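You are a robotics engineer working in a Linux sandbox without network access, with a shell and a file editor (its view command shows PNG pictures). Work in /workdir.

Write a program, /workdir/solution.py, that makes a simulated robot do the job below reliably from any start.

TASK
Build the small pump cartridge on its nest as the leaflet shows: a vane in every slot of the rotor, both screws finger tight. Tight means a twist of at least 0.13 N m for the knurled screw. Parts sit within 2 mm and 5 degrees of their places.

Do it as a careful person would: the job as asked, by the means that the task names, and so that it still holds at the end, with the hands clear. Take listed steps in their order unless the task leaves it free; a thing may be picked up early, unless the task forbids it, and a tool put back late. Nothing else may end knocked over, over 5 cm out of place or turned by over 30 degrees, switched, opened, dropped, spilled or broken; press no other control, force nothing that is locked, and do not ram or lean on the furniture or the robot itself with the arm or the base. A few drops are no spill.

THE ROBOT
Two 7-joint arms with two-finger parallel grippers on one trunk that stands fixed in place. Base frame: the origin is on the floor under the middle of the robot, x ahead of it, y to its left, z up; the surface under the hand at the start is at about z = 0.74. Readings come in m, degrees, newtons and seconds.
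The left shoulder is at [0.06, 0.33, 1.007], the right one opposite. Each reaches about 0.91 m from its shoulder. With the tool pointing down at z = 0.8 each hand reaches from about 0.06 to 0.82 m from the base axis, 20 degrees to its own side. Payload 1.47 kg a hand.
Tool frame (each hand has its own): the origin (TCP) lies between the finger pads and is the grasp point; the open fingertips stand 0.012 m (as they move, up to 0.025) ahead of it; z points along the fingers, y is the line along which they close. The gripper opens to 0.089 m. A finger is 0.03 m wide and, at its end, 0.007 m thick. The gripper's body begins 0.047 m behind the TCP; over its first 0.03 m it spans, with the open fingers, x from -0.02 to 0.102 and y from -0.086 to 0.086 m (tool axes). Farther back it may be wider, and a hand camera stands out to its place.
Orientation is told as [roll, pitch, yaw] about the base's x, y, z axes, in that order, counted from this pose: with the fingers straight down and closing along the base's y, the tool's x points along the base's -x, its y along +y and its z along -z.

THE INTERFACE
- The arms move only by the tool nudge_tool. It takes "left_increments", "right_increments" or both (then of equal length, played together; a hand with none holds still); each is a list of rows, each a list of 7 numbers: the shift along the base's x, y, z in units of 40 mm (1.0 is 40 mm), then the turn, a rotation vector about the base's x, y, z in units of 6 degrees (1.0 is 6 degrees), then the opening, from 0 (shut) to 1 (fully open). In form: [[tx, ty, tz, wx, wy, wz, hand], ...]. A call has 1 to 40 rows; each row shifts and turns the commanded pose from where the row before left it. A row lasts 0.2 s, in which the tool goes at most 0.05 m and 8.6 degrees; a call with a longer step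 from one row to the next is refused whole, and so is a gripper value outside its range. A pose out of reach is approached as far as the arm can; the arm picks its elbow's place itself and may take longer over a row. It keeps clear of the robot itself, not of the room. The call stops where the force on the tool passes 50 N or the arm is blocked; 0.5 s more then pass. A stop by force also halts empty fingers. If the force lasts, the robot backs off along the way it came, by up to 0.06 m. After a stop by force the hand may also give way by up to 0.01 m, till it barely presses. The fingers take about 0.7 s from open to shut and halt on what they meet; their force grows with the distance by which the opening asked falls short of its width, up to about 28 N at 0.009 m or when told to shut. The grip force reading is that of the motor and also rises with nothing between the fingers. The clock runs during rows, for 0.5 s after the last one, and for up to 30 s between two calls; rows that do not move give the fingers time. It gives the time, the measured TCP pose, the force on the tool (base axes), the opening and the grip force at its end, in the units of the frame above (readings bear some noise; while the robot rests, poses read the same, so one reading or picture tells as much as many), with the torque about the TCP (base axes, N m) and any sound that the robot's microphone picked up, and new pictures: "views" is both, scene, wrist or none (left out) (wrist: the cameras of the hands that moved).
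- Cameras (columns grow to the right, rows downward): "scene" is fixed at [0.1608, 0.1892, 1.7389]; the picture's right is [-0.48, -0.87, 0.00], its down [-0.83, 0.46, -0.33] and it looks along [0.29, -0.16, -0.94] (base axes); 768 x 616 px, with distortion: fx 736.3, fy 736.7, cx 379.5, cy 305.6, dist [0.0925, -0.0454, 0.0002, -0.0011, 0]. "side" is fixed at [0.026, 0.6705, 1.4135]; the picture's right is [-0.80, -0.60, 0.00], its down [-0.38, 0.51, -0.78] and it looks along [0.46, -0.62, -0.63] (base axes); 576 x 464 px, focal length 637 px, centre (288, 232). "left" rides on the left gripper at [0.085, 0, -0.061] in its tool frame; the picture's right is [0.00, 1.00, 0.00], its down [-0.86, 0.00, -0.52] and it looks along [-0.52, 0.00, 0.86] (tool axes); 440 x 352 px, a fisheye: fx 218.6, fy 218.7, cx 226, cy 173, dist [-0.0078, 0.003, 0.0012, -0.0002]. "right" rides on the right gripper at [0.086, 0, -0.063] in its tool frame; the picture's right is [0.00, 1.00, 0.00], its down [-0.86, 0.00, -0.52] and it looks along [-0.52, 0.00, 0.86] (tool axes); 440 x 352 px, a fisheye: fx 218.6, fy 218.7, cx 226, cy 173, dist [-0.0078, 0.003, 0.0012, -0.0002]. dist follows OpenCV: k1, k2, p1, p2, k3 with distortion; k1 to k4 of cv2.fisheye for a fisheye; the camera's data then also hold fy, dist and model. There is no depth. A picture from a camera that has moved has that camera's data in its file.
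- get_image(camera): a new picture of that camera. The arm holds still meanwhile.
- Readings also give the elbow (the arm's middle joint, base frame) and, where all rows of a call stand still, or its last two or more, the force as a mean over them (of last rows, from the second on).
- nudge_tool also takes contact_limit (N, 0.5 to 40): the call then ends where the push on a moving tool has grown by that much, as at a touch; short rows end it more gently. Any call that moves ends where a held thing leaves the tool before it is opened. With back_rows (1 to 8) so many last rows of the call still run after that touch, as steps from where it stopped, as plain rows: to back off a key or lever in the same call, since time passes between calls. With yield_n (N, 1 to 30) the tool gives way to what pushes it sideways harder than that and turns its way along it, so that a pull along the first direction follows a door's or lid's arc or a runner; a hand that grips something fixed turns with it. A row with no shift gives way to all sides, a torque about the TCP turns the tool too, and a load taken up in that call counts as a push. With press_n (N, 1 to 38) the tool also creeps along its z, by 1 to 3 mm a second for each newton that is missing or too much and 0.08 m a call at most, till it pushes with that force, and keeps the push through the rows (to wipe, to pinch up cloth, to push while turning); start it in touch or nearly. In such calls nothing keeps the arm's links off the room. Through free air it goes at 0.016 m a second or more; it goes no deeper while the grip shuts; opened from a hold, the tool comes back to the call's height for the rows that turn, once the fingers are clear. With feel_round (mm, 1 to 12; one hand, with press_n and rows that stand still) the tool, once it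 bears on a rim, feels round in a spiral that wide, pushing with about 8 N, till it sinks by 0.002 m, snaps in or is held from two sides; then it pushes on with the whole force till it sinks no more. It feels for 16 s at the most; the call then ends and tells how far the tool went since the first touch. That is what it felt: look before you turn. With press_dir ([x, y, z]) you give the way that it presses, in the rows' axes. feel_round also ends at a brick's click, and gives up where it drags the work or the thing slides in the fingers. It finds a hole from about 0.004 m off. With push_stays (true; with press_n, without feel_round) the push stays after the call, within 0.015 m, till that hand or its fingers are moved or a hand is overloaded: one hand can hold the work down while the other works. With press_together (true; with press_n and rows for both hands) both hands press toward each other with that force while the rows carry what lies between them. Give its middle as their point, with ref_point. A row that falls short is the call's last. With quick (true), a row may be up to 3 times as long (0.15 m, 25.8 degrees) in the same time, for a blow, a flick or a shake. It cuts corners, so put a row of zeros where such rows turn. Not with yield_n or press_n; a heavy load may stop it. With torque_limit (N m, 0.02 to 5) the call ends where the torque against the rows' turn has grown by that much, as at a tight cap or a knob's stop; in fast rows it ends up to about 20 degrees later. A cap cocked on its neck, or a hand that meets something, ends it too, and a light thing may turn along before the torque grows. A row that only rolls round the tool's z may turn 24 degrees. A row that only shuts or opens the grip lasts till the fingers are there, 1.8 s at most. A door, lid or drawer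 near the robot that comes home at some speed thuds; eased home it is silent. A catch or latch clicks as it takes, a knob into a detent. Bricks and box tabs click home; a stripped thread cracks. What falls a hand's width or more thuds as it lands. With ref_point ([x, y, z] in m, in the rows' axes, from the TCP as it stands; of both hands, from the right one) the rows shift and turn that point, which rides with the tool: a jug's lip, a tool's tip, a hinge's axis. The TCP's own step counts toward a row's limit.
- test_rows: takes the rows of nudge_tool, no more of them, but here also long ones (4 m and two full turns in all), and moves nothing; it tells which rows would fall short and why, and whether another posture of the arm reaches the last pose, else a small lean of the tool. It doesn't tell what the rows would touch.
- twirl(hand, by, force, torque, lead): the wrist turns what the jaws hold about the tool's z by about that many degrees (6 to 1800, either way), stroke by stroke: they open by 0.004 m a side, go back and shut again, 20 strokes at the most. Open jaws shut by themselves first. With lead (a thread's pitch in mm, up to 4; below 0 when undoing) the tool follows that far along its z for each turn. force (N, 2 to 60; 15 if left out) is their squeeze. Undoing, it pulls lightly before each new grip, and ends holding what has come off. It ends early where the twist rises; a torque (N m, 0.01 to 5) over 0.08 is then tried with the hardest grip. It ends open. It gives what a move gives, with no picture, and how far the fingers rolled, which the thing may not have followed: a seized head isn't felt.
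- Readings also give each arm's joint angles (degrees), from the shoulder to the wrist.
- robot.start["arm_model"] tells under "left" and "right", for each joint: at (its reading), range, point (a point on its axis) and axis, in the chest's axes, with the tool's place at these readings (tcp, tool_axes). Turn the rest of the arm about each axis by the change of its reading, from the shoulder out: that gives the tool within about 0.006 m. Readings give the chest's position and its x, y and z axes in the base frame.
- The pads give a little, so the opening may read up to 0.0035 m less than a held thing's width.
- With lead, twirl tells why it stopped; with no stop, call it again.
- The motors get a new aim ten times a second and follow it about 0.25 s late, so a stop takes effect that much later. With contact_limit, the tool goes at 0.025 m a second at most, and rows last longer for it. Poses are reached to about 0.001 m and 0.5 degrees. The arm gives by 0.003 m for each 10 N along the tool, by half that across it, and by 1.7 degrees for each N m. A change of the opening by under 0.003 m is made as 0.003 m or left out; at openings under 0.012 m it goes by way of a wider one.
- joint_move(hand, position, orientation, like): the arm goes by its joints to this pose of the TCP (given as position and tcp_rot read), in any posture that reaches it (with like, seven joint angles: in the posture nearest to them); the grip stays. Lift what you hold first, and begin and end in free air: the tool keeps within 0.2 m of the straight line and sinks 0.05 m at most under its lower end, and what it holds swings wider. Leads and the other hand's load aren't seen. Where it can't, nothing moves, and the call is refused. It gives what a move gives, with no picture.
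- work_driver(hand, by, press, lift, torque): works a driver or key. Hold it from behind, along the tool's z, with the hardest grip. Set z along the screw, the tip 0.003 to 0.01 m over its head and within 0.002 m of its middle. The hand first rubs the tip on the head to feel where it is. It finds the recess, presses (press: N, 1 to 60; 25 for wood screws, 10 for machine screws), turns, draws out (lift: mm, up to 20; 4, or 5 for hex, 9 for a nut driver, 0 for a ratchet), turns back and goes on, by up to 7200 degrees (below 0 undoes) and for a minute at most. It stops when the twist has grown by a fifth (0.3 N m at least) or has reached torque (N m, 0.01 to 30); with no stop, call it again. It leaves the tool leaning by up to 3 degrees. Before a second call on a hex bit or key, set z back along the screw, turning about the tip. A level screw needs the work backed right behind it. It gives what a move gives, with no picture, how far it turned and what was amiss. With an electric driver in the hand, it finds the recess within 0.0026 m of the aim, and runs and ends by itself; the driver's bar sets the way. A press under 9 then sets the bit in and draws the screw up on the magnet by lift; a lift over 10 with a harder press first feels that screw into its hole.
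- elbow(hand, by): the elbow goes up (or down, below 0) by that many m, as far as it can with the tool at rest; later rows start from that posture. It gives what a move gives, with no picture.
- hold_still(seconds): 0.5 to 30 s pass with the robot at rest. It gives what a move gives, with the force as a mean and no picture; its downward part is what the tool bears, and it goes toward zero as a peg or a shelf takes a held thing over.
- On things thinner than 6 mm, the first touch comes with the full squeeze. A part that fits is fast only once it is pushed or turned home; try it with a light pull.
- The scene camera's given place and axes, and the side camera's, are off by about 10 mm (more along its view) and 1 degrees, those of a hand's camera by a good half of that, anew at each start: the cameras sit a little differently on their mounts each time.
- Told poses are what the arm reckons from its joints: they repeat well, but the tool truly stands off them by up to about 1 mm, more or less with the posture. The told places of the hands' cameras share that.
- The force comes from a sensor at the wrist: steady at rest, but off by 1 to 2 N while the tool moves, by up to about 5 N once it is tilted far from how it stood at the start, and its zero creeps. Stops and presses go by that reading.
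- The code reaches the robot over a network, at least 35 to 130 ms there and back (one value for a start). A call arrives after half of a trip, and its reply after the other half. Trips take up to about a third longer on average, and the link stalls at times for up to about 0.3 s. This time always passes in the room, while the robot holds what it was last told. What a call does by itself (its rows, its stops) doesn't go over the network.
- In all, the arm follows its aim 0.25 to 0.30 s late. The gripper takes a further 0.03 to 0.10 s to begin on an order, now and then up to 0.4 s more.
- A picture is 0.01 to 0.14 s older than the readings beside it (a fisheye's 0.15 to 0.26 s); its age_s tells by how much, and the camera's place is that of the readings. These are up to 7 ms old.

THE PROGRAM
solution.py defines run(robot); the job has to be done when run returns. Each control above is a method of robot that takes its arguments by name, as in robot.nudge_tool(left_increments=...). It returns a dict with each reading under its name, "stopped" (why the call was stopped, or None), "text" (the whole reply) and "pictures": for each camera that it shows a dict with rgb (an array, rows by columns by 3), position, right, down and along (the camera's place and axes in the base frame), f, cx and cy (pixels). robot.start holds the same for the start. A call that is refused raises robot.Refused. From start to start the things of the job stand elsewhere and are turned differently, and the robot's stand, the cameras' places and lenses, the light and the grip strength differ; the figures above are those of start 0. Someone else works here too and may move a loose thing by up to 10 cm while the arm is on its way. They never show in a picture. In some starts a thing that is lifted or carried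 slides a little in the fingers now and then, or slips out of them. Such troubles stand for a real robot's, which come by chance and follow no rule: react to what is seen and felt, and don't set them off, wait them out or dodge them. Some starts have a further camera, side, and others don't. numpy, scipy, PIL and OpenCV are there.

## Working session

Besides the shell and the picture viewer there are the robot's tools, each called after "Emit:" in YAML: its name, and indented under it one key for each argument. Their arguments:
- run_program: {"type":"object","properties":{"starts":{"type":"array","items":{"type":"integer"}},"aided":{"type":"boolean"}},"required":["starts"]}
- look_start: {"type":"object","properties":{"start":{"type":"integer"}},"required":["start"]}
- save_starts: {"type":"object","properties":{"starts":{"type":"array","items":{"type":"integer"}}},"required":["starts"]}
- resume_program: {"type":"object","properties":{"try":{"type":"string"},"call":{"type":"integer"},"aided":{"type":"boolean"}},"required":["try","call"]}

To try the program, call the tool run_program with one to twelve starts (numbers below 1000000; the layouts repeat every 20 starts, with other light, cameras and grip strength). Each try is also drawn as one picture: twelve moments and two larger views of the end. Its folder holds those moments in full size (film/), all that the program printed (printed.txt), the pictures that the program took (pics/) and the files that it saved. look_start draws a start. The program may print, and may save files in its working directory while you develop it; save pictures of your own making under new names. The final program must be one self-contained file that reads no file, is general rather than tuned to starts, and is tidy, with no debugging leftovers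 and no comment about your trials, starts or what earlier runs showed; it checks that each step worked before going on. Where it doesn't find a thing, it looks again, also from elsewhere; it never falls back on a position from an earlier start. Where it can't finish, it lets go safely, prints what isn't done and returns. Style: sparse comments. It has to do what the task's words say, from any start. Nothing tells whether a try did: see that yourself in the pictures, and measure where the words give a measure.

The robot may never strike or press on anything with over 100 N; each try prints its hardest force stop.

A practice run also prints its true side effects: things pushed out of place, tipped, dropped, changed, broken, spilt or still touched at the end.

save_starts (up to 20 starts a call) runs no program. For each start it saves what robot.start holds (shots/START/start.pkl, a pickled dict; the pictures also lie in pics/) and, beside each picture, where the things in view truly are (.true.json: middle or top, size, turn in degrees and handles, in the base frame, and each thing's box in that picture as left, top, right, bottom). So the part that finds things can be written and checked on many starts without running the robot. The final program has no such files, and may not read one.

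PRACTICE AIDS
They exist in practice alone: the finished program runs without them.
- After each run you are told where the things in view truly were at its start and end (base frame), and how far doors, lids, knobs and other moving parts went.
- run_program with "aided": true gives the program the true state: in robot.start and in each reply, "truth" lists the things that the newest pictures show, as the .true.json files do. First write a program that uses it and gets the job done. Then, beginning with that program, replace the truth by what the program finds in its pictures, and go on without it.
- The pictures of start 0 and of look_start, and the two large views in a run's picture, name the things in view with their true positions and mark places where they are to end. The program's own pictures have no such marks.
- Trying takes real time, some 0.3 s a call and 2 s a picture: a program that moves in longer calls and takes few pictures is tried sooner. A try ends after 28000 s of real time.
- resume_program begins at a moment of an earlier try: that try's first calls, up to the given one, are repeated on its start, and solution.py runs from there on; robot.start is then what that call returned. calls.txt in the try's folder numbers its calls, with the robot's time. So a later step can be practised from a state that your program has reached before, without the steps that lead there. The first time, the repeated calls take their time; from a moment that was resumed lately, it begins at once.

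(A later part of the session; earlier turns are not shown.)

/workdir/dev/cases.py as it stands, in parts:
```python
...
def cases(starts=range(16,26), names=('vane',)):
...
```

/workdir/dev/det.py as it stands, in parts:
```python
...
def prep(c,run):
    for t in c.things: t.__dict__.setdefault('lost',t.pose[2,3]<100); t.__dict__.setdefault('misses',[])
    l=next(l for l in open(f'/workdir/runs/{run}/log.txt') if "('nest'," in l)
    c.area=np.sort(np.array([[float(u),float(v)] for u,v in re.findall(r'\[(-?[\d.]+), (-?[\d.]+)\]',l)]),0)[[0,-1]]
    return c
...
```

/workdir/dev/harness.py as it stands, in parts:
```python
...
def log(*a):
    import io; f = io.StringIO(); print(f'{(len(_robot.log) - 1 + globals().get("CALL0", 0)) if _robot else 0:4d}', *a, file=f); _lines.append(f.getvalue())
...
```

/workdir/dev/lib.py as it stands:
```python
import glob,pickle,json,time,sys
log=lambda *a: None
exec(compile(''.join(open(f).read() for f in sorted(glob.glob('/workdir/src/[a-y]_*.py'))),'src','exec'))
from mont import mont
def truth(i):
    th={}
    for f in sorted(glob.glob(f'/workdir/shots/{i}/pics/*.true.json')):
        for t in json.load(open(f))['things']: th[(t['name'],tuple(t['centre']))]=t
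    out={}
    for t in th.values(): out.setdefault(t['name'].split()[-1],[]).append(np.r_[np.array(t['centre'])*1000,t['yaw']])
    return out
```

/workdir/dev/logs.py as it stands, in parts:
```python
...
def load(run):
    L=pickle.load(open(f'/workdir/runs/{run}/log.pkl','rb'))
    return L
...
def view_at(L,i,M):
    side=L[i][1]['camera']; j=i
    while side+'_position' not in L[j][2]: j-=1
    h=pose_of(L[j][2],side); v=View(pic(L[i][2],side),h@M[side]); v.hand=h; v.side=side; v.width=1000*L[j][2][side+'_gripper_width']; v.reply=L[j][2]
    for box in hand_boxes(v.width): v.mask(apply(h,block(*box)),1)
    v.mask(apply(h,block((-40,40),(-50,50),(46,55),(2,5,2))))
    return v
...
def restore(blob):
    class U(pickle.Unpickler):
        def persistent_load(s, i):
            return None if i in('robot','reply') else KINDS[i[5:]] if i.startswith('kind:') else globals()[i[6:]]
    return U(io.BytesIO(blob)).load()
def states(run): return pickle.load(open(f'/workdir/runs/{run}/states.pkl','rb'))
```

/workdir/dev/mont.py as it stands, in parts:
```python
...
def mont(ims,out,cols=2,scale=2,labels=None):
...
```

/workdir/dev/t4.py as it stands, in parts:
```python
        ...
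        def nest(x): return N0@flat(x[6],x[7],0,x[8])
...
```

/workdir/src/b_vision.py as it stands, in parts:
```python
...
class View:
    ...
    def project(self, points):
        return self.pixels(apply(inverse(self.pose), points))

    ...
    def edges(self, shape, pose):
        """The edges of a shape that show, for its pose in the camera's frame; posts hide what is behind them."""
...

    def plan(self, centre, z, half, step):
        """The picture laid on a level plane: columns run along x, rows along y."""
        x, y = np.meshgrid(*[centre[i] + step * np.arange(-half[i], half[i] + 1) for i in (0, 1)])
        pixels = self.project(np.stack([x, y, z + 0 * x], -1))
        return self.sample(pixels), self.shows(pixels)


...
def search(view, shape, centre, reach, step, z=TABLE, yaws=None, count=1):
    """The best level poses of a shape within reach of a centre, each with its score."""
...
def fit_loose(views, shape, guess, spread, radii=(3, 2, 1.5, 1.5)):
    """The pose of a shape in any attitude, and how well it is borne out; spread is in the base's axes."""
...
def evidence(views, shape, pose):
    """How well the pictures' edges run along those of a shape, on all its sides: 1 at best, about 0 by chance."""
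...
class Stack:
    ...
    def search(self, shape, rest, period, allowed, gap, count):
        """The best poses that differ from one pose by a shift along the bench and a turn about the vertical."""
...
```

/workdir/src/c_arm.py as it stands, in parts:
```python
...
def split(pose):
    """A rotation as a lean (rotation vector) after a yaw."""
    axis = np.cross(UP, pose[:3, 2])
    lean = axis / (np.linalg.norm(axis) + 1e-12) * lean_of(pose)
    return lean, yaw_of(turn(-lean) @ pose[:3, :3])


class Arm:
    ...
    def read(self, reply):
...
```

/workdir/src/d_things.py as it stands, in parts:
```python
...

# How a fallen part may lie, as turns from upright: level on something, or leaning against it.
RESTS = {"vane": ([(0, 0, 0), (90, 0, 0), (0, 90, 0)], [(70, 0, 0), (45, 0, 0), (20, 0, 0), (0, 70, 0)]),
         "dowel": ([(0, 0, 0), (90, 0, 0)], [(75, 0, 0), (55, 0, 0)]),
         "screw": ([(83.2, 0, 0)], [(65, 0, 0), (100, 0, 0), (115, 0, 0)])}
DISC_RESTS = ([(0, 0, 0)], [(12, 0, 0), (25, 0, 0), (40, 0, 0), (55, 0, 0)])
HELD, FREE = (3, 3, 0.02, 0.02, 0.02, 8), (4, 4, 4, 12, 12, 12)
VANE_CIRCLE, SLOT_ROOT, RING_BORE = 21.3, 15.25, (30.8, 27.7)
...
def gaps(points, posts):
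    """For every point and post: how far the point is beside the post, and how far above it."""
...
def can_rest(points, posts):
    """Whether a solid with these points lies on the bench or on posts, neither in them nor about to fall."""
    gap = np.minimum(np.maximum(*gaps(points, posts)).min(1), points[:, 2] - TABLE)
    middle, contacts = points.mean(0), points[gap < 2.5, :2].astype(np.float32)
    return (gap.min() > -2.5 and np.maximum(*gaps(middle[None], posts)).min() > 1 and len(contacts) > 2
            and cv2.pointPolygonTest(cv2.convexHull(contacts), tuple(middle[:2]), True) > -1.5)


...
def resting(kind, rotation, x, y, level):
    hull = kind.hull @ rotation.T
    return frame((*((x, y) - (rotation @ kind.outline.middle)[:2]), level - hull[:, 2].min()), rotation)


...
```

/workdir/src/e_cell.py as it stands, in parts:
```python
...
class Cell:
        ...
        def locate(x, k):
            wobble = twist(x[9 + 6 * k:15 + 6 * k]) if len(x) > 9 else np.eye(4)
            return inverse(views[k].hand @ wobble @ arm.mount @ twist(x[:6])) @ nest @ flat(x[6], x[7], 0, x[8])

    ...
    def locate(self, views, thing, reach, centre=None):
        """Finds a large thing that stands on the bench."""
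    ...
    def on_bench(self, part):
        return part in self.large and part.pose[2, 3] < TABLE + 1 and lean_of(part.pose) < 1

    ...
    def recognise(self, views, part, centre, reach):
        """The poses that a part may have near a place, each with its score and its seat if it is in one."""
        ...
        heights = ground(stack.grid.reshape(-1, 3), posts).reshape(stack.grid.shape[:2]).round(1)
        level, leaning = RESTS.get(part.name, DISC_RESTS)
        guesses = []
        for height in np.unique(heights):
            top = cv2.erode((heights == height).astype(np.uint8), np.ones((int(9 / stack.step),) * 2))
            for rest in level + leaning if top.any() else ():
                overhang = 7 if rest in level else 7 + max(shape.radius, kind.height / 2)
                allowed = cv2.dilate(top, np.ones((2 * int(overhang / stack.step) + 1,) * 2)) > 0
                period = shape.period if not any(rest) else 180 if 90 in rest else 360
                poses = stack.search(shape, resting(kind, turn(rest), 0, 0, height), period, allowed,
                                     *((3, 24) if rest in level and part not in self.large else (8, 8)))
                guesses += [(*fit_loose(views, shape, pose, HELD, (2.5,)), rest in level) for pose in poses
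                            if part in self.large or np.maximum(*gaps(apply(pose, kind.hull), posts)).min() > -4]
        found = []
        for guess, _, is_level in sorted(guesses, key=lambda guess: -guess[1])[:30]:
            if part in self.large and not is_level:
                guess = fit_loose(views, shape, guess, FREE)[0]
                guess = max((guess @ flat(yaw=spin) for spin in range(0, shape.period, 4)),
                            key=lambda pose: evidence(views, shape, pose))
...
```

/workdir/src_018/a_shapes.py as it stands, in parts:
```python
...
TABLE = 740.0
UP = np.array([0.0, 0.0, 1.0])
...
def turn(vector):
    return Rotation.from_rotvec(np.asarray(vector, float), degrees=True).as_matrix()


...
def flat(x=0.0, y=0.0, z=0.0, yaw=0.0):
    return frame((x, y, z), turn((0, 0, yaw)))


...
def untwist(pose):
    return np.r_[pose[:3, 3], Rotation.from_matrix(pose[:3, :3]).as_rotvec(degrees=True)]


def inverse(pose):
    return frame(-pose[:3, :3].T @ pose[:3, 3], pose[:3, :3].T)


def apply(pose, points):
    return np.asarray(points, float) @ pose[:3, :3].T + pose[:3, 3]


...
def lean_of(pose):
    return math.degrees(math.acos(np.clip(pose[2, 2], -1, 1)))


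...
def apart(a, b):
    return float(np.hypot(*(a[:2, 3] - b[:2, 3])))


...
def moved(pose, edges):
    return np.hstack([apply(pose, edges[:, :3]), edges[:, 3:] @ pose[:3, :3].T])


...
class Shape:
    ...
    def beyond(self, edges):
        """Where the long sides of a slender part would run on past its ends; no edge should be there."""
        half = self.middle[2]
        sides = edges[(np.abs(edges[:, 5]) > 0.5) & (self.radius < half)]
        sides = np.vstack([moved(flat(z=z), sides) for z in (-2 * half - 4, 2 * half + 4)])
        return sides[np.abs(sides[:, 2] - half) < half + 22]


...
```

```bash
cd /workdir; cut -c1-230 runs/019_start18/log.txt | head -90
```

```text
   0 # AREA [[424.0, -222.0], [650.0, 299.0]]
 270 # advance vane t 518.7
 270 way out left [-51.96  30.     0.  ] room 2.4215269836316775 lean 0.0 at [  9.   -4.  -24.3]
 272 swing right [-56. -25.  -1. 136.  -0.  70. -56.] 0.6
 273 swing left [ 39.  23.   2.  93.  -1.  64. -79.] 1.4
 276 touch 0.2230511285359853 [0.3 0.  0.2]
 277 press 0.12305112853596256 [-0.3  0.5  2.1]
 278 dragged [-51.55  30.43  -0.98] [ 0.2  0.  -0.5]
 279 # hunt vane t 542.9
 287 locate cover [0.1, 0.09, 0.08] [0.28, 0.79, 0.2, 0.78] [ 0.43 -0.55 -0.62]
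 287 locate vane tray [0.64] [0.55, 0.97] [-0.65 -0.53 -0.17]
 287 locate pin tray [0.22] [0.16, 0.83] [-0.49 -0.01 -0.26]
 287 look_for [508.92 -39.86] [(0.37, [508.0, 80.0, 14.0], 90, False), (0.37, [508.0, 80.0, 14.0], 90, False), (0.32, [579.0, 1.0, 76.0], 0, False)]
 297 locate cover [0.61, 0.15, 0.13] [0.79, 0.22, 0.16, 0.79] [ 0.5  -0.03  0.12]
 297 look_for [508.23  79.74] [(0.35, [509.0, 82.0, 14.0], 90, False), (0.27, [514.0, 111.0, 28.0], 86, False), (0.25, [514.0, 110.0, 28.0], 90, False)]
 307 look_for [578.81   1.32] [(0.29, [563.0, -9.0, 69.0], 65, False), (0.24, [579.0, -17.0, 66.0], 90, False), (0.24, [549.0, -21.0, 66.0], 90, False)]
 315 locate cover [0.77, 0.15, 0.13] [0.81, 0.23, 0.17, 0.81] [-0.22 -0.23  0.13]
 315 locate pin tray [0.37] [0.59, 0.92] [0.02 0.16 0.35]
 315 look_for [546.12  33.88] [(0.37, [517.0, -56.0, 25.0], 0, False), (0.35, [518.0, 115.0, 28.0], 90, False), (0.34, [517.0, -56.0, 24.0], 1, False)]
 325 look_for [517.47 -55.86] [(0.24, [519.0, -55.0, 10.0], 90, False), (0.24, [495.0, -26.0, 12.0], 0, False), (0.23, [519.0, -55.0, 9.0], 93, False)]
 329 swing left [ 26.   9.   1. 113.  -0.  59.  81.] 0.3
 337 locate cover [0.83, 0.17, 0.15] [0.82, 0.2, 0.16, 0.81] [ 0.37  0.09 -0.19]
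 337 look_for [517.97 114.88] [(0.34, [509.0, 84.0, 14.0], 90, False), (0.32, [509.0, 83.0, 13.0], 91, False), (0.25, [512.0, 121.0, 28.0], 90, False)]
 345 locate vane tray [0.69] [0.61, 0.99] [-0.11  0.11 -0.01]
 345 locate pin tray [0.72] [0.23, 0.89] [ 0.33 -0.   -0.19]
 345 look_for [ 546.12 -126.45] [(0.34, [498.0, -38.0, 12.0], 21, False), (0.32, [536.0, -14.0, 66.0], 96, False), (0.3, [570.0, -15.0, 76.0], 0, False)]
 355 look_for [498.28 -38.46] [(0.22, [506.0, -51.0, 19.0], 21, False), (0.21, [521.0, -15.0, 74.0], 76, False), (0.2, [500.0, -54.0, 20.0], 0, False)]
 365 look_for [535.94 -13.8 ] [(0.29, [555.0, 3.0, 76.0], 0, False), (0.24, [505.0, -17.0, 20.0], 0, False), (0.24, [541.0, -1.0, 78.0], 2, False)]
 373 locate cover [0.73, 0.16, 0.15] [0.84, 0.25, 0.21, 0.84] [-0.44  0.4   0.05]
 373 look_for [433.32  33.88] [(0.4, [515.0, 111.0, 28.0], 90, False), (0.39, [507.0, 118.0, 28.0], 90, False), (0.38, [515.0, 110.0, 28.0], 90, False)]
 383 locate cover [0.75, 0.16, 0.15] [0.81, 0.19, 0.18, 0.81] [ 0.41 -0.36 -0.02]
 383 look_for [515.46 110.97] [(0.39, [509.0, 83.0, 14.0], 90, False), (0.31, [509.0, 84.0, 14.0], 90, False), (0.24, [511.0, 110.0, 28.0], 90, False)]
 385 swing left [ 62.  14. -35. 109.   9.  60. 144.] 0.4
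 395 locate cover [0.62, 0.16, 0.14] [0.78, 0.23, 0.15, 0.78] [-0.03  0.12 -0.07]
 395 look_for [507.71  80.98] [(0.35, [508.0, 82.0, 14.0], 90, False), (0.25, [515.0, 111.0, 28.0], 90, False), (0.22, [512.0, 110.0, 28.0], 90, False)]
 405 locate cover [0.69, 0.14, 0.13] [0.84, 0.16, 0.25, 0.85] [ 0.14 -0.05  0.13]
 405 look_for [513.97 148.73] [(0.38, [514.0, 150.0, 14.0], 90, False), (0.31, [512.0, 122.0, 28.0], 90, False), (0.24, [514.0, 121.0, 28.0], 90, False)]
 413 locate vane tray [0.62] [0.62, 0.98] [0.35 0.04 0.01]
 413 look_for [ 433.32 -126.45] [(0.47, [535.0, -2.0, 66.0], 90, False), (0.41, [549.0, -22.0, 76.0], 0, False), (0.41, [534.0, -2.0, 67.0], 90, False)]
 423 look_for [534.72  -1.71] [(0.22, [548.0, 20.0, 66.0], 90, False), (0.21, [527.0, 1.0, 74.0], 20, False), (0.21, [562.0, -16.0, 69.0], 90, False)]
 433 look_for [548.76 -22.07] [(0.24, [544.0, -20.0, 74.0], 23, False), (0.23, [549.0, 6.0, 76.0], 0, False), (0.23, [554.0, 4.0, 76.0], 3, False)]
 441 locate pin tray [0.58] [0.94, 0.94] [-0.25 -0.1  -0.01]
 441 look_for [658.92  33.88] [(0.32, [552.0, 16.0, 69.0], 66, False), (0.27, [592.0, 64.0, 18.0], 22, False), (0.26, [538.0, 10.0, 66.0], 90, False)]
 451 look_for [552.22  16.11] [(0.3, [548.0, -5.0, 76.0], 0, False), (0.25, [561.0, 18.0, 66.0], 90, False), (0.24, [576.0, -11.0, 65.0], 89, False)]
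 453 swing left [-56. -25.  -1. 136.  -0.  69. -56.] 0.7
 454 swing right [  17.   36.    1.   73.   -1.   71. -135.] 1.4
 462 locate pin tray [0.87] [0.83, 0.83] [ 0.07 -0.47  0.08]
 462 look_for [ 658.92 -126.45] [(0.37, [576.0, -1.0, 66.0], 90, False), (0.36, [547.0, -17.0, 68.0], 89, False), (0.34, [545.0, -27.0, 69.0], 90, False)]
 472 look_for [575.63  -1.1 ] [(0.27, [570.0, 4.0, 66.0], 90, False), (0.27, [579.0, -16.0, 66.0], 90, False), (0.25, [570.0, 7.0, 66.0], 90, False)]
 482 look_for [546.51 -17.4 ] [(0.26, [565.0, -22.0, 69.0], 90, False), (0.26, [573.0, -1.0, 74.0], 21, False), (0.23, [535.0, -12.0, 66.0], 90, False)]
 484 swing right [-56. -25.  -1. 136.  -0.  70. -56.] 0.7
 485 swing left [ 17.  10.  -0. 111.  -0.  59. 136.] 0.9
 493 locate cover [0.82, 0.18, 0.15] [0.86, 0.25, 0.18, 0.86] [ 0.24 -0.11 -0.2 ]
 493 look_for [546.12 194.2 ] [(0.4, [510.0, 83.0, 14.0], 99, False), (0.4, [516.0, 150.0, 14.0], 90, False), (0.38, [510.0, 83.0, 14.0], 90, False)]
 503 locate cover [0.77, 0.16, 0.14] [0.81, 0.17, 0.16, 0.81] [-0.48  0.15  0.16]
 503 look_for [510.14  83.06] [(0.38, [509.0, 82.0, 14.0], 90, False), (0.26, [509.0, 64.0, 15.0], 65, False), (0.25, [517.0, 113.0, 28.0], 90, False)]
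 513 locate cover [0.71, 0.14, 0.14] [0.85, 0.2, 0.24, 0.86] [ 0.34 -0.03 -0.06]
 513 look_for [515.74 150.11] [(0.4, [514.0, 150.0, 14.0], 90, False), (0.29, [513.0, 121.0, 28.0], 90, False), (0.24, [511.0, 122.0, 28.0], 90, False)]
 523 locate cover [0.84, 0.17, 0.15] [0.82, 0.21, 0.18, 0.82] [-0.09  0.   -0.09]
 523 look_for [516.97 113.93] [(0.34, [509.0, 83.0, 14.0], 90, False), (0.27, [512.0, 121.0, 28.0], 90, False), (0.24, [515.0, 111.0, 28.0], 90, False)]
 531 locate cover [0.59, 0.15, 0.14] [0.89, 0.25, 0.22, 0.89] [0.02 0.15 0.27]
 531 look_for [433.32 194.2 ] [(0.46, [514.0, 150.0, 14.0], 90, False), (0.43, [508.0, 83.0, 14.0], 90, False), (0.4, [508.0, 112.0, 28.0], 90, False)]
 541 swing left [ 33.   7. -11. 114.   2.  58. 149.] 0.8
 543 locate cover [0.71, 0.14, 0.13] [0.87, 0.21, 0.24, 0.87] [ 0.17 -0.15 -0.24]
 543 look_for [513.88 150.08] [(0.4, [515.0, 150.0, 14.0], 90, False), (0.29, [511.0, 122.0, 28.0], 90, False), (0.28, [512.0, 122.0, 28.0], 90, False)]
 553 locate cover [0.62, 0.16, 0.14] [0.8, 0.24, 0.15, 0.8] [-0.43 -0.01  0.13]
 553 look_for [507.77  82.57] [(0.37, [509.0, 82.0, 14.0], 90, False), (0.32, [508.0, 82.0, 14.0], 90, False), (0.28, [513.0, 110.0, 28.0], 90, False)]
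 563 locate cover [0.75, 0.18, 0.15] [0.83, 0.18, 0.23, 0.83] [ 0.05 -0.05 -0.15]
 563 look_for [508.2  112.15] [(0.37, [509.0, 83.0, 14.0], 90, False), (0.27, [511.0, 111.0, 28.0], 90, False), (0.26, [514.0, 110.0, 28.0], 90, False)]
 565 swing left [-56. -25.  -1. 136.  -0.  70. -56.] 0.6
 566 swing right [  8.   7.  -2. 115.   0.  58. 136.] 0.5
 574 locate vane tray [0.58] [0.92, 0.91] [0.15 0.47 0.1 ]
 574 look_for [ 546.12 -286.77] [(0.3, [461.0, -234.0, 24.0], 7, False), (0.3, [461.0, -234.0, 24.0], 7, False), (0.29, [451.0, -297.0, 23.0], 22, False)]
 584 locate vane tray [0.99] [1.0, 1.0] [ 0.09  0.17 -0.03]
 584 look_for [ 461.35 -233.98] [(0.29, [460.0, -237.0, 23.0], 20, False), (0.22, [465.0, -234.0, 17.0], 86, False), (0.22, [465.0, -200.0, 17.0], 0, True)]
 592 locate vane tray [0.95] [0.96, 0.96] [ 0.19 -0.11  0.06]
 592 look_for [ 433.32 -286.77] [(0.29, [460.0, -233.0, 17.0], 0, True), (0.25, [465.0, -202.0, 25.0], 6, False), (0.21, [388.0, -296.0, 25.0], 0, False)]
 594 swing right [-56. -25.  -1. 136.  -0.  70. -57.] 0.9
 595 swing left [  11.   32.    2.   80.   -1.   69. -135.] 1.8
 604 locate cover [0.06, 0.04, 0.02] [0.34, 0.17, 0.22, 0.83] [ 0.73 -0.66 -0.32]
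 604 look_for [658.92 194.2 ] [(0.17, [549.0, 111.0, 14.0], 90, False), (0.17, [542.0, 111.0, 14.0], 90, False), (0.14, [546.0, 103.0, 13.0], 89, False)]
 606 swing left [-56. -25.  -1. 136.  -0.  70. -56.] 0.7
 607 swing right [  8.  29.  -4.  84.   2.  67. 134.] 0.7
 615 locate pin tray [0.34] [0.08, 0.91] [ 0.72 -0.45  0.07]
 615 look_for [ 658.92 -286.77] [(0.17, [689.0, -161.0, 13.0], 4, False), (0.16, [644.0, -164.0, 12.0], 0, False), (0.15, [684.0, -165.0, 8.0], 70, False)]
 617 swing right [-56. -25.  -0. 136.  -0.  69. -56.] 0.8
 618 swing left [ -13.    7.   10.  115.   -1.   58. -135.] 0.4
 626 look_for [546.12 354.53] [(0.03, [654.0, 379.0, 2.0], 90, False), (0.03, [654.0, 379.0, 2.0], 90, False), (0.03, [615.0, 368.0, 3.0], 91, False)]
 634 look_for [433.32 354.53] [(0.24, [356.0, 341.0, 13.0], 4, False), (0.23, [356.0, 335.0, 13.0], 4, False), (0.23, [356.0, 351.0, 13.0], 5, False)]
 642 look_for [658.92 354.53] [(0.27, [737.0, 234.0, 9.0], 18, False), (0.27, [752.0, 244.0, 11.0], 12, False), (0.26, [752.0, 247.0, 5.0], 90, False)]
```

View /workdir/runs/019_start18/film.png

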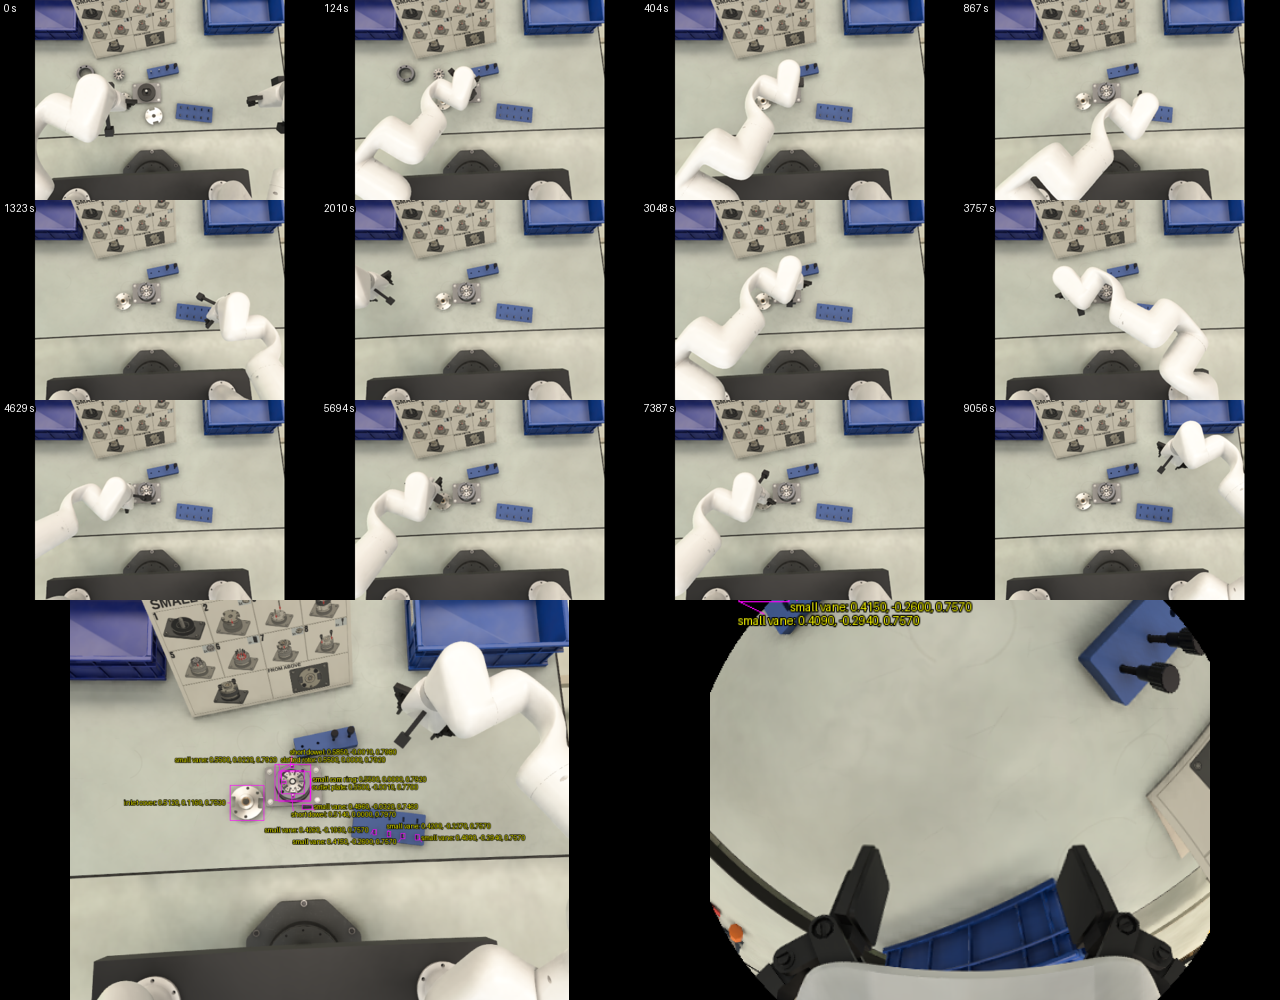

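```bash
cd /workdir/dev && cat > w2.py <<'P'
from logs import *
run='019_start18'; L=load(run); S=states(run); c=restore(S[279]); M={a.side:a.mount for a in c.arms}
pickle.dump((L[:120],S[279]),open('q19.pkl','wb'))
ims=[]
for i in range(1,18):
    if L[i][0]=='get_image':
        v=view_at(L,i,M)
        T=[t for t in L[i][2].get('truth',[]) if 'vane' in t['name'] and abs(t['centre'][0]-.496)<.02 and t['centre'][2]<.755]
        print(i,T)
        p=v.project(np.array([496,-32,746.]))
        ims.append(np.clip(cv2.getRectSubPix(v.rgb,(100,100),tuple(map(float,p)))[...,::-1]*1.3,0,255).astype(np.uint8))
mont(ims,'/workdir/v/w2.png',4,4,None)
print(untwist(c.nest.pose))
P
cat mont.py; python3 w2.py
```

```text
import sys,cv2,numpy as np
def mont(ims,out,cols=2,scale=2,labels=None):
    r=[]
    for i,a in enumerate(ims):
        if isinstance(a,str):
            l=a.split('/')[-1]; a=cv2.imread(a)
        else: l=''
        if labels: l=labels[i]
        a=cv2.resize(a,None,fx=scale,fy=scale,interpolation=cv2.INTER_CUBIC)
        cv2.putText(a,l,(4,16),0,0.5,(0,255,255),1)
        r.append(a)
    H=max(a.shape[0] for a in r);W=max(a.shape[1] for a in r)
    r=[np.pad(a,((0,H-a.shape[0]),(0,W-a.shape[1]),(0,0))) for a in r]
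    while len(r)%cols: r.append(np.zeros_like(r[0]))
    cv2.imwrite(out,np.vstack([np.hstack(r[i:i+cols]) for i in range(0,len(r),cols)]))
if __name__=='__main__':
    mont(sys.argv[4:],sys.argv[1],int(sys.argv[2]),float(sys.argv[3]))
11 [{'name': 'small vane', 'centre': [0.496, -0.032, 0.746], 'size': [0.011, 0.004, 0.024], 'yaw': 0.0, 'tilt': 90, 'foot_top_z': [0.74, 0.751]}]
13 [{'name': 'small vane', 'centre': [0.496, -0.032, 0.746], 'size': [0.011, 0.004, 0.024], 'yaw': 0.0, 'tilt': 90, 'foot_top_z': [0.74, 0.751]}]
15 [{'name': 'small vane', 'centre': [0.496, -0.032, 0.746], 'size': [0.011, 0.004, 0.024], 'yaw': 0.0, 'tilt': 90, 'foot_top_z': [0.74, 0.751]}]
17 [{'name': 'small vane', 'centre': [0.496, -0.032, 0.746], 'size': [0.011, 0.004, 0.024], 'yaw': 0.0, 'tilt': 90, 'foot_top_z': [0.74, 0.751]}]
[550.12   0.13 740.     0.     0.    89.96]
```

View /workdir/v/w2.png

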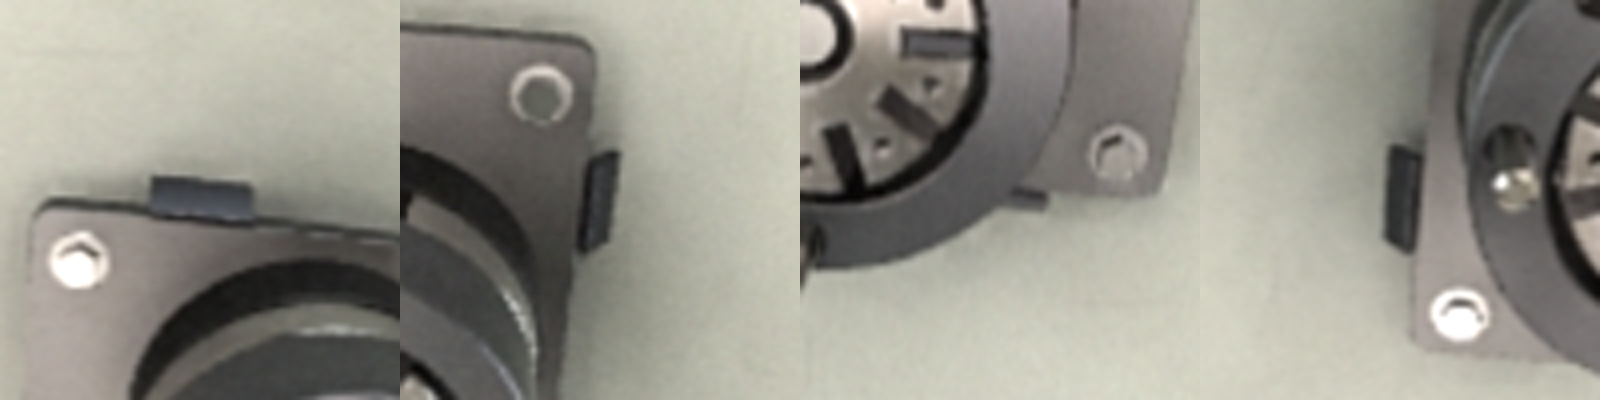

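```bash
cd /workdir/dev && cat > w3.py <<'P'
from logs import *
L,blob=pickle.load(open('q19.pkl','rb')); c=restore(blob); M={a.side:a.mount for a in c.arms}
part=[p for p in c.things if p.lost][0]; kind=part.kind; shape=kind.outline
views=[view_at(L,i,M) for i in (11,13,15,17)]
posts=c.posts()
for v in views: v.posts=posts
g=resting(kind,turn((0,0,90))@turn((0,90,0)),496,-32,TABLE)
for sp in (HELD,FREE):
    p,s=fit_loose(views,shape,g,sp); print(s,evidence(views,shape,p),apply(p,shape.middle),can_rest(apply(p,kind.hull),posts), np.maximum(*gaps(apply(p,kind.hull),posts)).min())
p,s=fit_loose(views,shape,g,HELD)
ims=[]
for v in views:
    local=inverse(v.pose)@p; own=v.edges(shape,local); q=v.project(apply(p,shape.middle))
    im=cv2.resize(np.clip(v.rgb[...,::-1]*1.3,0,255).astype(np.uint8),None,fx=8,fy=8,interpolation=cv2.INTER_CUBIC)
    for e,col in ((own,(0,255,0)),(shape.beyond(own),(0,0,255))):
        for x in (v.project(apply(p,e[:,:3]))+.5)*8-.5: cv2.circle(im,(int(x[0]),int(x[1])),1,col,-1)
    ims.append(cv2.getRectSubPix(im,(400,400),tuple(map(float,(q+.5)*8))))
    print(evidence([v],shape,p))
mont(ims,'/workdir/v/w2.png',4,1,None)
t=time.time(); f=c.recognise(views,part,flat(509,-40,TABLE),125); print(time.time()-t)
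for s,p,seat in f[:8]: print(round(s,2),apply(p,shape.middle),round(lean_of(p)))
P
python3 w3.py
```

```text
0.3364101385339091 0.1849392523820259 [495.1  -31.65 745.35] True 2.8172398784602066
0.3556756010739137 0.17851279907010897 [495.34 -31.69 741.81] False 2.0349033014333386
0.1768988346924106
0.07587691037211539
0.033291898122621746
-0.12901471434422696
12.488200664520264
0.37 [508.23  79.72 753.95] 90
0.36 [508.41  79.69 753.95] 90
0.3 [578.85   1.12 815.78] 0
0.29 [510.57  57.26 762.72] 18
0.26 [549.34 -21.09 815.77] 0
0.25 [508.29  77.81 757.45] 90
0.25 [549.08 -21.08 815.05] 3
0.23 [586.64 -51.58 755.  ] 71
```

View /workdir/v/w2.png

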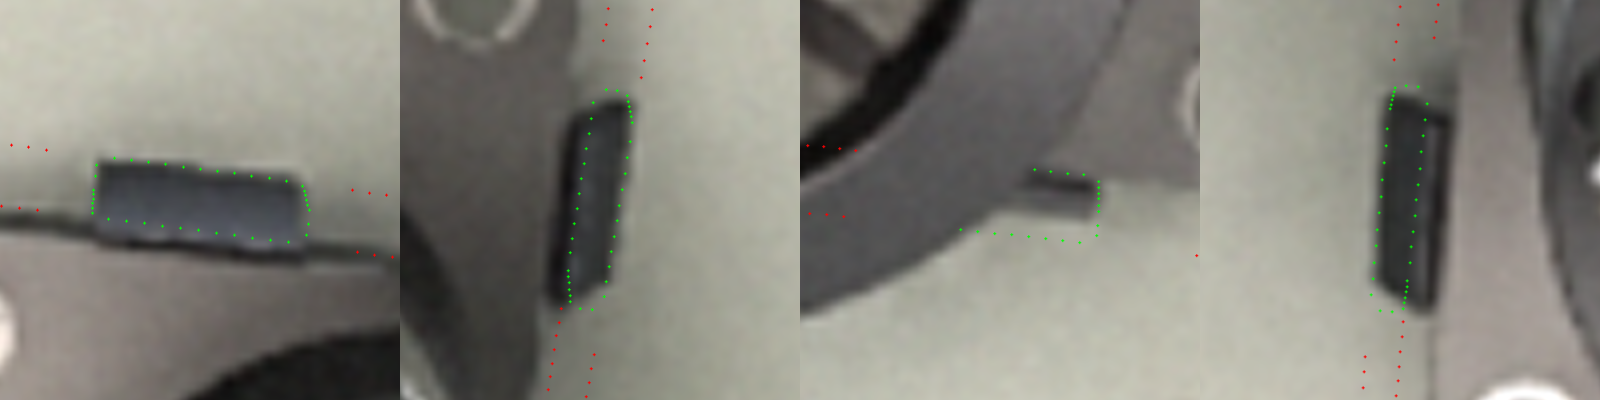

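```bash
cd /workdir/dev && cat det.py rot.py dow.py; cat drops2.py | head -40
```

```text
from cases import *
import os
IMS=[];LAB=[]
def prep(c,run):
    for t in c.things: t.__dict__.setdefault('lost',t.pose[2,3]<100); t.__dict__.setdefault('misses',[])
    l=next(l for l in open(f'/workdir/runs/{run}/log.txt') if "('nest'," in l)
    c.area=np.sort(np.array([[float(u),float(v)] for u,v in re.findall(r'\[(-?[\d.]+), (-?[\d.]+)\]',l)]),0)[[0,-1]]
    return c
if __name__=='__main__':
  for e in cases(list(map(int,sys.argv[2:])),sys.argv[1].split(',')):
    t0=time.time(); c=prep(restore(states(e['run'])[e['call']]),e['run']); part=c.things[e['index']]; kind=part.kind; part.lost=True
    if c.cover not in c.fitted and c.cover.parent is not None and part is not c.cover: c.cover.lost=True
    views=[view_at(e['L'],j,e['M']) for j in e['views']]
    others=[1000*np.array(t['centre']) for t in e['loose']]; new=[1000*np.array(t['centre']) for t in e['new']]
    found=c.recognise(views,part,flat(*e['at']),125); res=[]
    for s,p,seat in found:
        m=apply(p,kind.outline.middle)
        res.append((s,min([np.linalg.norm(m-o) for o in others],default=99),min([np.linalg.norm(m-o) for o in new],default=99),lean_of(p),m,p))
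    hit=next((r for r in res if r[2]<3),None); fp=next((r for r in res if r[1]>7),None) if others else None
    f=lambda r: None if r is None else f'{r[0]:.2f} d {r[1]:.1f} lean {r[3]:.0f} z {r[4][2]-740:.1f}'
    print(e['start'],e['call'],e['name'],[(round(1000*t['centre'][2]-740),t['tilt']) for t in e['new']],'|',f(hit),'| FP',f(fp),'' if others else [f(r)+str(r[4][:2].round()) for r in res[:1]],f'{time.time()-t0:.0f}s',flush=True)
    if res:
        r=res[0]
        for v in views:
            im=draw(v,kind.outline,r[5],2); q=(v.project(r[4])+.5)*2
            IMS.append(cv2.getRectSubPix(im,(250,250),tuple(map(float,q)))); LAB.append(f"{e['start']}:{e['call']} {r[0]:.2f}")
  pickle.dump((IMS,LAB),open(f'/tmp/ims{sys.argv[2]}.pkl','wb'))
from det import *
def data():
    for e in cases(range(17,26),['vane']):
        if not e['new'] or e['new'][0]['centre'][2]<0.80 or len(e['new'])>1: continue
        c=prep(restore(states(e['run'])[e['call']]),e['run']); part=c.things[e['index']]; part.lost=True
        if c.cover not in c.fitted and c.cover.parent is not None: c.cover.lost=True
        yield f"{e['start']}:{e['call']}",c,part,[view_at(e['L'],j,e['M']) for j in e['views']],flat(*e['at']),1000*np.array(e['new'][0]['centre']),[1000*np.array(t['centre']) for t in e['loose']]
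if __name__=='__main__':
  for name,c,part,views,at,T,others in list(data())[int(sys.argv[1])::2]:
    shape=part.kind.outline; posts=c.posts()
    for v in views: v.posts=posts
    G=[resting(part.kind,turn(UP*y)@turn(r),T[0]+dx,T[1]+dy,804) for r in RESTS['vane'][0] for y in range(0,180,5) for dx in (-1,0,1) for dy in (-1,0,1) if abs(resting(part.kind,turn(r),0,0,804)[2,3]+(turn(r)@shape.middle)[2]-T[2])<2.2]
    g=max(G,key=lambda g:evidence(views,shape,g)); p,s=fit_loose(views,shape,g,HELD); p2,s2=fit_loose(views,shape,g,FREE)
    found=c.recognise(views,part,flat(*c.rotor.pose[:2,3]),45)
    res=[(s,np.linalg.norm(apply(p,shape.middle)-T),min(np.linalg.norm(apply(p,shape.middle)-t) for t in others)) for s,p,_ in found]
    print(name,'z',T[2]-740,'r',round(apart(g,c.rotor.pose)),'ev',round(evidence(views,shape,g),2),'fit',round(s,2),can_rest(apply(p,part.kind.hull),posts),round(s2,2),can_rest(apply(p2,part.kind.hull),posts),[round(fit_loose([v],shape,g,(.5,.5,.02,.02,.02,2))[1],2) for v in views],'| found',next((round(r[0],2) for r in res if r[1]<3),None),'FP',next((round(r[0],2) for r in res if r[2]>7),None),flush=True)
from det import *
def data():
    for e in cases([16,20],['dowel']):
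        c=prep(restore(states(e['run'])[e['call']]),e['run']); part=c.things[e['index']]; part.lost=True
        if c.cover not in c.fitted and c.cover.parent is not None: c.cover.lost=True
        yield f"{e['start']}:{e['call']}",c,part,[view_at(e['L'],j,e['M']) for j in e['views']],flat(*e['at']),125,[1000*np.array(t['centre']) for t in e['loose']]
    run='018_start12'; S=states(run); L=load(run)
    for call,st,T in [(k,65,(421,-195,743)) for k in (73,95,115,157,197,233,267)]+[(k,286,(400,187,743)) for k in (294,304)]:
        c=restore(S[st]); c2=restore(S[267]); M={a.side:a.mount for a in c.arms}; part=[p for p in c.dowels if p.lost][0]
        l=next(l for l in open(f'../runs/{run}/log.txt') if l.split()[:2]==[str(call),'look_for']); at=np.array(re.search(r'\[(.*?)\]',l)[1].split(),float)
        js=[j for j in range(call,0,-1) if L[j][0]=='get_image'][:4 if call in (73,115,157,197,233,294) else 5]
        yield f'12:{call}',c,part,[view_at(L,j,M) for j in js],flat(*at,TABLE),125 if len(js)==4 else 30,[np.array(T,float)]
if __name__=='__main__':
    for name,c,part,views,at,reach,T in list(data())[int(sys.argv[1])::2]:
        found=c.recognise(views,part,at,reach); res=[(s,min(np.linalg.norm(apply(p,part.kind.outline.middle)-t) for t in T),lean_of(p),apply(p,part.kind.outline.middle)) for s,p,_ in found]
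        f=lambda r: None if r is None else f'{r[0]:.2f} d {r[1]:.1f} lean {r[2]:.0f} {r[3].round()}'
        print(name,f(next((r for r in res if r[1]<5),None)),'| FP',f(next((r for r in res if r[1]>20),None)),flush=True)
from logs import *
import re
def events(run):
    L=load(run); out=[]
    for line in open(f'/workdir/runs/{run}/log.txt'):
        m=re.match(r'\s*(\d+) # drop (\w+) (\d+) \[(.*)\]',line)
        if m: out.append(dict(run=run,call=int(m[1]),name=m[2],index=int(m[3]),at=np.array(m[4].split(),float)))
        m=re.match(r'\s*(\d+) # seen',line)
        if m: out[-1]['views']=[j for j in range(out[-1]['call'],int(m[1])+1) if L[j][0]=='get_image']
    return L,out
if __name__=='__main__':
    ims=[];lab=[]
    for run in sys.argv[3:]:
        L,ev=events(run)
        for e in ev:
            if e['name'] in sys.argv[2].split(','):
                j=e['views'][1]; ims.append(np.ascontiguousarray(pic(L[j][2],L[j][1]['camera'])['rgb'][:260,30:410,::-1])); lab.append(f"{run} {j} {e['name']}")
    mont(ims,sys.argv[1],5,1.0,lab)
```

```bash
cd /workdir/dev && cat > mkset.py <<'P'
# builds the offline set of hunts: one pickle a case in /tmp/set
from det import *
import os
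os.makedirs('/workdir/dev/set',exist_ok=True)
HOME={'vane':(.757,.792),'dowel':(.771,.7975,.798,.797),'screw':(.780,.810),'plate':(.770,),'ring':(.792,),'rotor':(.792,),'cover':(.817,)}
def save(name,blob,run,index,L,js,M,at,reach,new,loose,fix):
    reps=[]
    for i in js:
        side=L[i][1]['camera']; j=i
        while side+'_position' not in L[j][2]: j-=1
        reps+=[('x',{},{k:v for k,v in L[j][2].items() if k.startswith(side)}),L[i]]
    pickle.dump(dict(name=name,blob=blob,run=run,index=index,L=reps,M=M,at=at,reach=reach,new=new,loose=loose,fix=fix),open(f'set/{name}.pkl','wb'))
def loose_of(L,js,name):
    T={}
    for j in js:
        for t in L[j][2].get('truth',[]):
            if name in t['name']: T[tuple(np.round(t['centre'],3))]=t
    return [t for t in T.values() if not (t['tilt']<9 and min(abs(t['centre'][2]-h) for h in HOME[name])<0.0015)]
if sys.argv[1]=='014':
  for e in cases(range(16,26),('vane','dowel','screw','plate','ring','rotor','cover')):
    save(f"{e['name']}_014_{e['start']}_{e['call']}",states(e['run'])[e['call']],e['run'],e['index'],e['L'],e['views'],e['M'],e['at'][:2],125,e['new'],e['loose'],True)
else:
  for run in sys.argv[1:]:
    L=load(run); S=states(run); lines=open(f'../runs/{run}/log.txt').read().splitlines(); n=0
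    c0=min(S) if 'AREA' in lines[0] else 0
    for l in lines:
        w=l.split()
        if w[1:3]==['#','hunt']: st=int(w[0]); name=w[3]
        if w[1:2]==['look_for']:
            call=int(w[0])-c0; at=np.array(re.search(r'\[(.*?)\]',l)[1].split(),float)
            c=restore(S[st]); index=next(i for i,t in enumerate(c.things) if t.lost and t.name==name); M={a.side:a.mount for a in c.arms}
            js=[j for j in range(call,prev if n and prev>st-c0 else st-c0,-1) if L[j][0]=='get_image'][:5][::-1]; prev=call; n+=1
            if len(js)<4: continue
            lo=loose_of(L,js,name); reach=125 if len(js)==4 else 30
            new=[t for t in lo if np.abs(1000*np.array(t['centre'][:2])-at).max()<reach]
            save(f"{name}_{run[:3]}_{run[9:]}_{call+c0}",S[st],run,index,L,js,M,at,reach,new,lo,False)
            if n>=16: break
P
(python3 mkset.py 014 &  python3 mkset.py $(cd ../runs; ls -d 018_* 019_*); wait); ls set | cut -d_ -f1,2 | sort | uniq -c; du -sh set
```

```text
      2 cover_014
      1 cover_018
      4 dowel_014
     16 dowel_018
      2 ring_014
      1 rotor_018
     20 screw_014
      2 screw_018
     72 vane_014
     34 vane_018
     16 vane_019
159M	set
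```

```bash
cd /workdir && python3 - <<'P'
def sub(path, old, new):
    s = open(path).read()
    assert s.count(old) == 1, (path, old, s.count(old))
    open(path, 'w').write(s.replace(old, new))
E, D, V = 'src/e_cell.py', 'src/d_things.py', 'src/b_vision.py'
sub(D, '''# How a fallen part may lie, as turns from upright: level on something, or leaning against it.
RESTS = {"vane": ([(0, 0, 0), (90, 0, 0), (0, 90, 0)], [(70, 0, 0), (45, 0, 0), (20, 0, 0), (0, 70, 0)]),
         "dowel": ([(0, 0, 0), (90, 0, 0)], [(75, 0, 0), (55, 0, 0)]),
         "screw": ([(83.2, 0, 0)], [(65, 0, 0), (100, 0, 0), (115, 0, 0)])}
DISC_RESTS = ([(0, 0, 0)], [(12, 0, 0), (25, 0, 0), (40, 0, 0), (55, 0, 0)])
''', '''# How a fallen part may lie, as (lean of its axis, spin about it): level on something, or propped against it.
RESTS = {"vane": ([(0, 0), (90, 0), (90, 90)], [(70, 0), (45, 0), (20, 0), (70, 90), (90, 30), (90, 60)]),
         "dowel": ([(0, 0), (90, 0)], [(75, 0), (55, 0)]),
         "screw": ([(83.2, 0)], [(65, 0), (100, 0), (115, 0)])}
DISC_RESTS = ([(0, 0)], [(12, 0), (25, 0), (40, 0), (55, 0)])
''')
sub(E, '''                period = shape.period if not any(rest) else 180 if 90 in rest else 360
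                poses = stack.search(shape, resting(kind, turn(rest), 0, 0, height), period, allowed,
''', '''                period = shape.period if not any(rest) else 180 if rest in level and 90 in rest else 360
                rotation = turn((rest[0], 0, 0)) @ turn(UP * rest[1])
                poses = stack.search(shape, resting(kind, rotation, 0, 0, height), period, allowed,
''')
sub(V, '''    def plan(self, centre, z, half, step):''', '''    def discount(self, shape, pose):
        """Leaves out the edges of a known thing, so that they are not taken for another's."""
        edges = moved(pose, self.edges(shape, inverse(self.pose) @ pose))
        ends = self.project(edges[:, None, :3] + np.array([[-2.0], [2.0]]) * edges[:, None, 3:])
        cv2.polylines(self.usable, np.round(16 * ends).astype(np.int32), False, 0, THICK, shift=4)

    def plan(self, centre, z, half, step):''')
P
cat > dev/evs.py <<'P'
# python3 evs.py TAG PATTERN PART [code]
from det import *
import lib
tag,pat,k=sys.argv[1:4]; lib.THICK=2; MASK=(); 
if len(sys.argv)>4: exec(sys.argv[4])
def case(f):
    e=pickle.load(open(f,'rb')); c=restore(e['blob'])
    if e['fix']: prep(c,e['run'])
    for t in c.things: t.sighted=[]
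    part=c.things[e['index']]; part.lost=True
    if e['fix'] and c.cover not in c.fitted and c.cover.parent is not None and part is not c.cover: c.cover.lost=True
    views=[view_at(e['L'],j,e['M']) for j in range(1,len(e['L']),2)]
    centre=flat(*e['at'],TABLE)
    for thing in c.large[1:]:
        if c.on_bench(thing) and not thing.lost and apart(thing.pose,centre)<e['reach']+thing.kind.shape.radius: c.locate(views,thing,30)
    return e,c,part,views,centre
if __name__=='__main__':
  out=open(f'/tmp/ev_{tag}_{k}.txt','w')
  for f in sorted(glob.glob(f'set/{pat}*.pkl'))[int(k)::2]:
    e,c,part,views,centre=case(f); t0=time.time()
    for v in views:
        v.posts=c.posts()
        for t in c.things:
            if t.name in MASK and not t.lost and t.parent not in c.arms: v.discount(t.kind.shape,t.pose)
    found=c.recognise(views,part,centre,e['reach'])
    D=lambda p,T: min([np.linalg.norm(apply(p,part.kind.outline.middle)-1000*np.array(t['centre'])) for t in T],default=99)
    hit=next(((s,p) for s,p,_ in found if D(p,e['new'])<4.5),None); fp=next(((s,p) for s,p,_ in found if D(p,e['loose'])>(20 if part.name=='dowel' else 9)),None)
    print(e['name'],[(round(1000*t['centre'][2]-740),t['tilt']) for t in e['new']],'|',f'{hit[0]:.2f}' if hit else '0' if e['new'] else '-','|',f'{fp[0]:.2f}' if fp else '0','|',fp and (apply(fp[1],part.kind.outline.middle)-UP*740).round(),f'{time.time()-t0:.0f}s',file=out,flush=True)
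P
cat > dev/cmp.py <<'P'
import sys,glob,numpy as np
R={}
for tag in sys.argv[2:]:
    for f in glob.glob(f'/tmp/ev_{tag}_?.txt'):
        for l in open(f):
            a=l.split('|'); R.setdefault(a[0],{})[tag]=(None if a[1].strip()=='-' else float(a[1]),float(a[2]),a[3].strip())
lim=float(sys.argv[1])
for n in sorted(R):
    r=R[n]
    if any((v[0] is not None and (v[0]<lim or v[0]<v[1]+.1)) or v[1]>.36 for v in r.values()): print(n[:48].ljust(48),' || '.join(f'{v[0]} {v[1]}' for v in r.values()),list(r.values())[-1][2])
for tag in sys.argv[2:]:
    h=np.array([r[tag][0] for r in R.values() if tag in r and r[tag][0] is not None]); f=np.array([r[tag][1] for r in R.values() if tag in r])
    print(tag,len(h),'hit pct',np.percentile(h,[5,10,20,50]).round(2),'<.42:',(h<.42).sum(),'fp pct',np.percentile(f,[50,80,90,100]).round(2))
P
cd dev && export OMP_NUM_THREADS=1 OPENBLAS_NUM_THREADS=1 && (for k in 0 1; do (python3 evs.py A vane $k; python3 evs.py B vane $k "MASK=('nest','cover','ring','plate','rotor','vane tray','pin tray')") & done; wait); python3 cmp.py .45 A B
```

```text
Still running in the background as job /tmp/bash_jobs.1000/4f575a0c48b1 (pid 7440).
```

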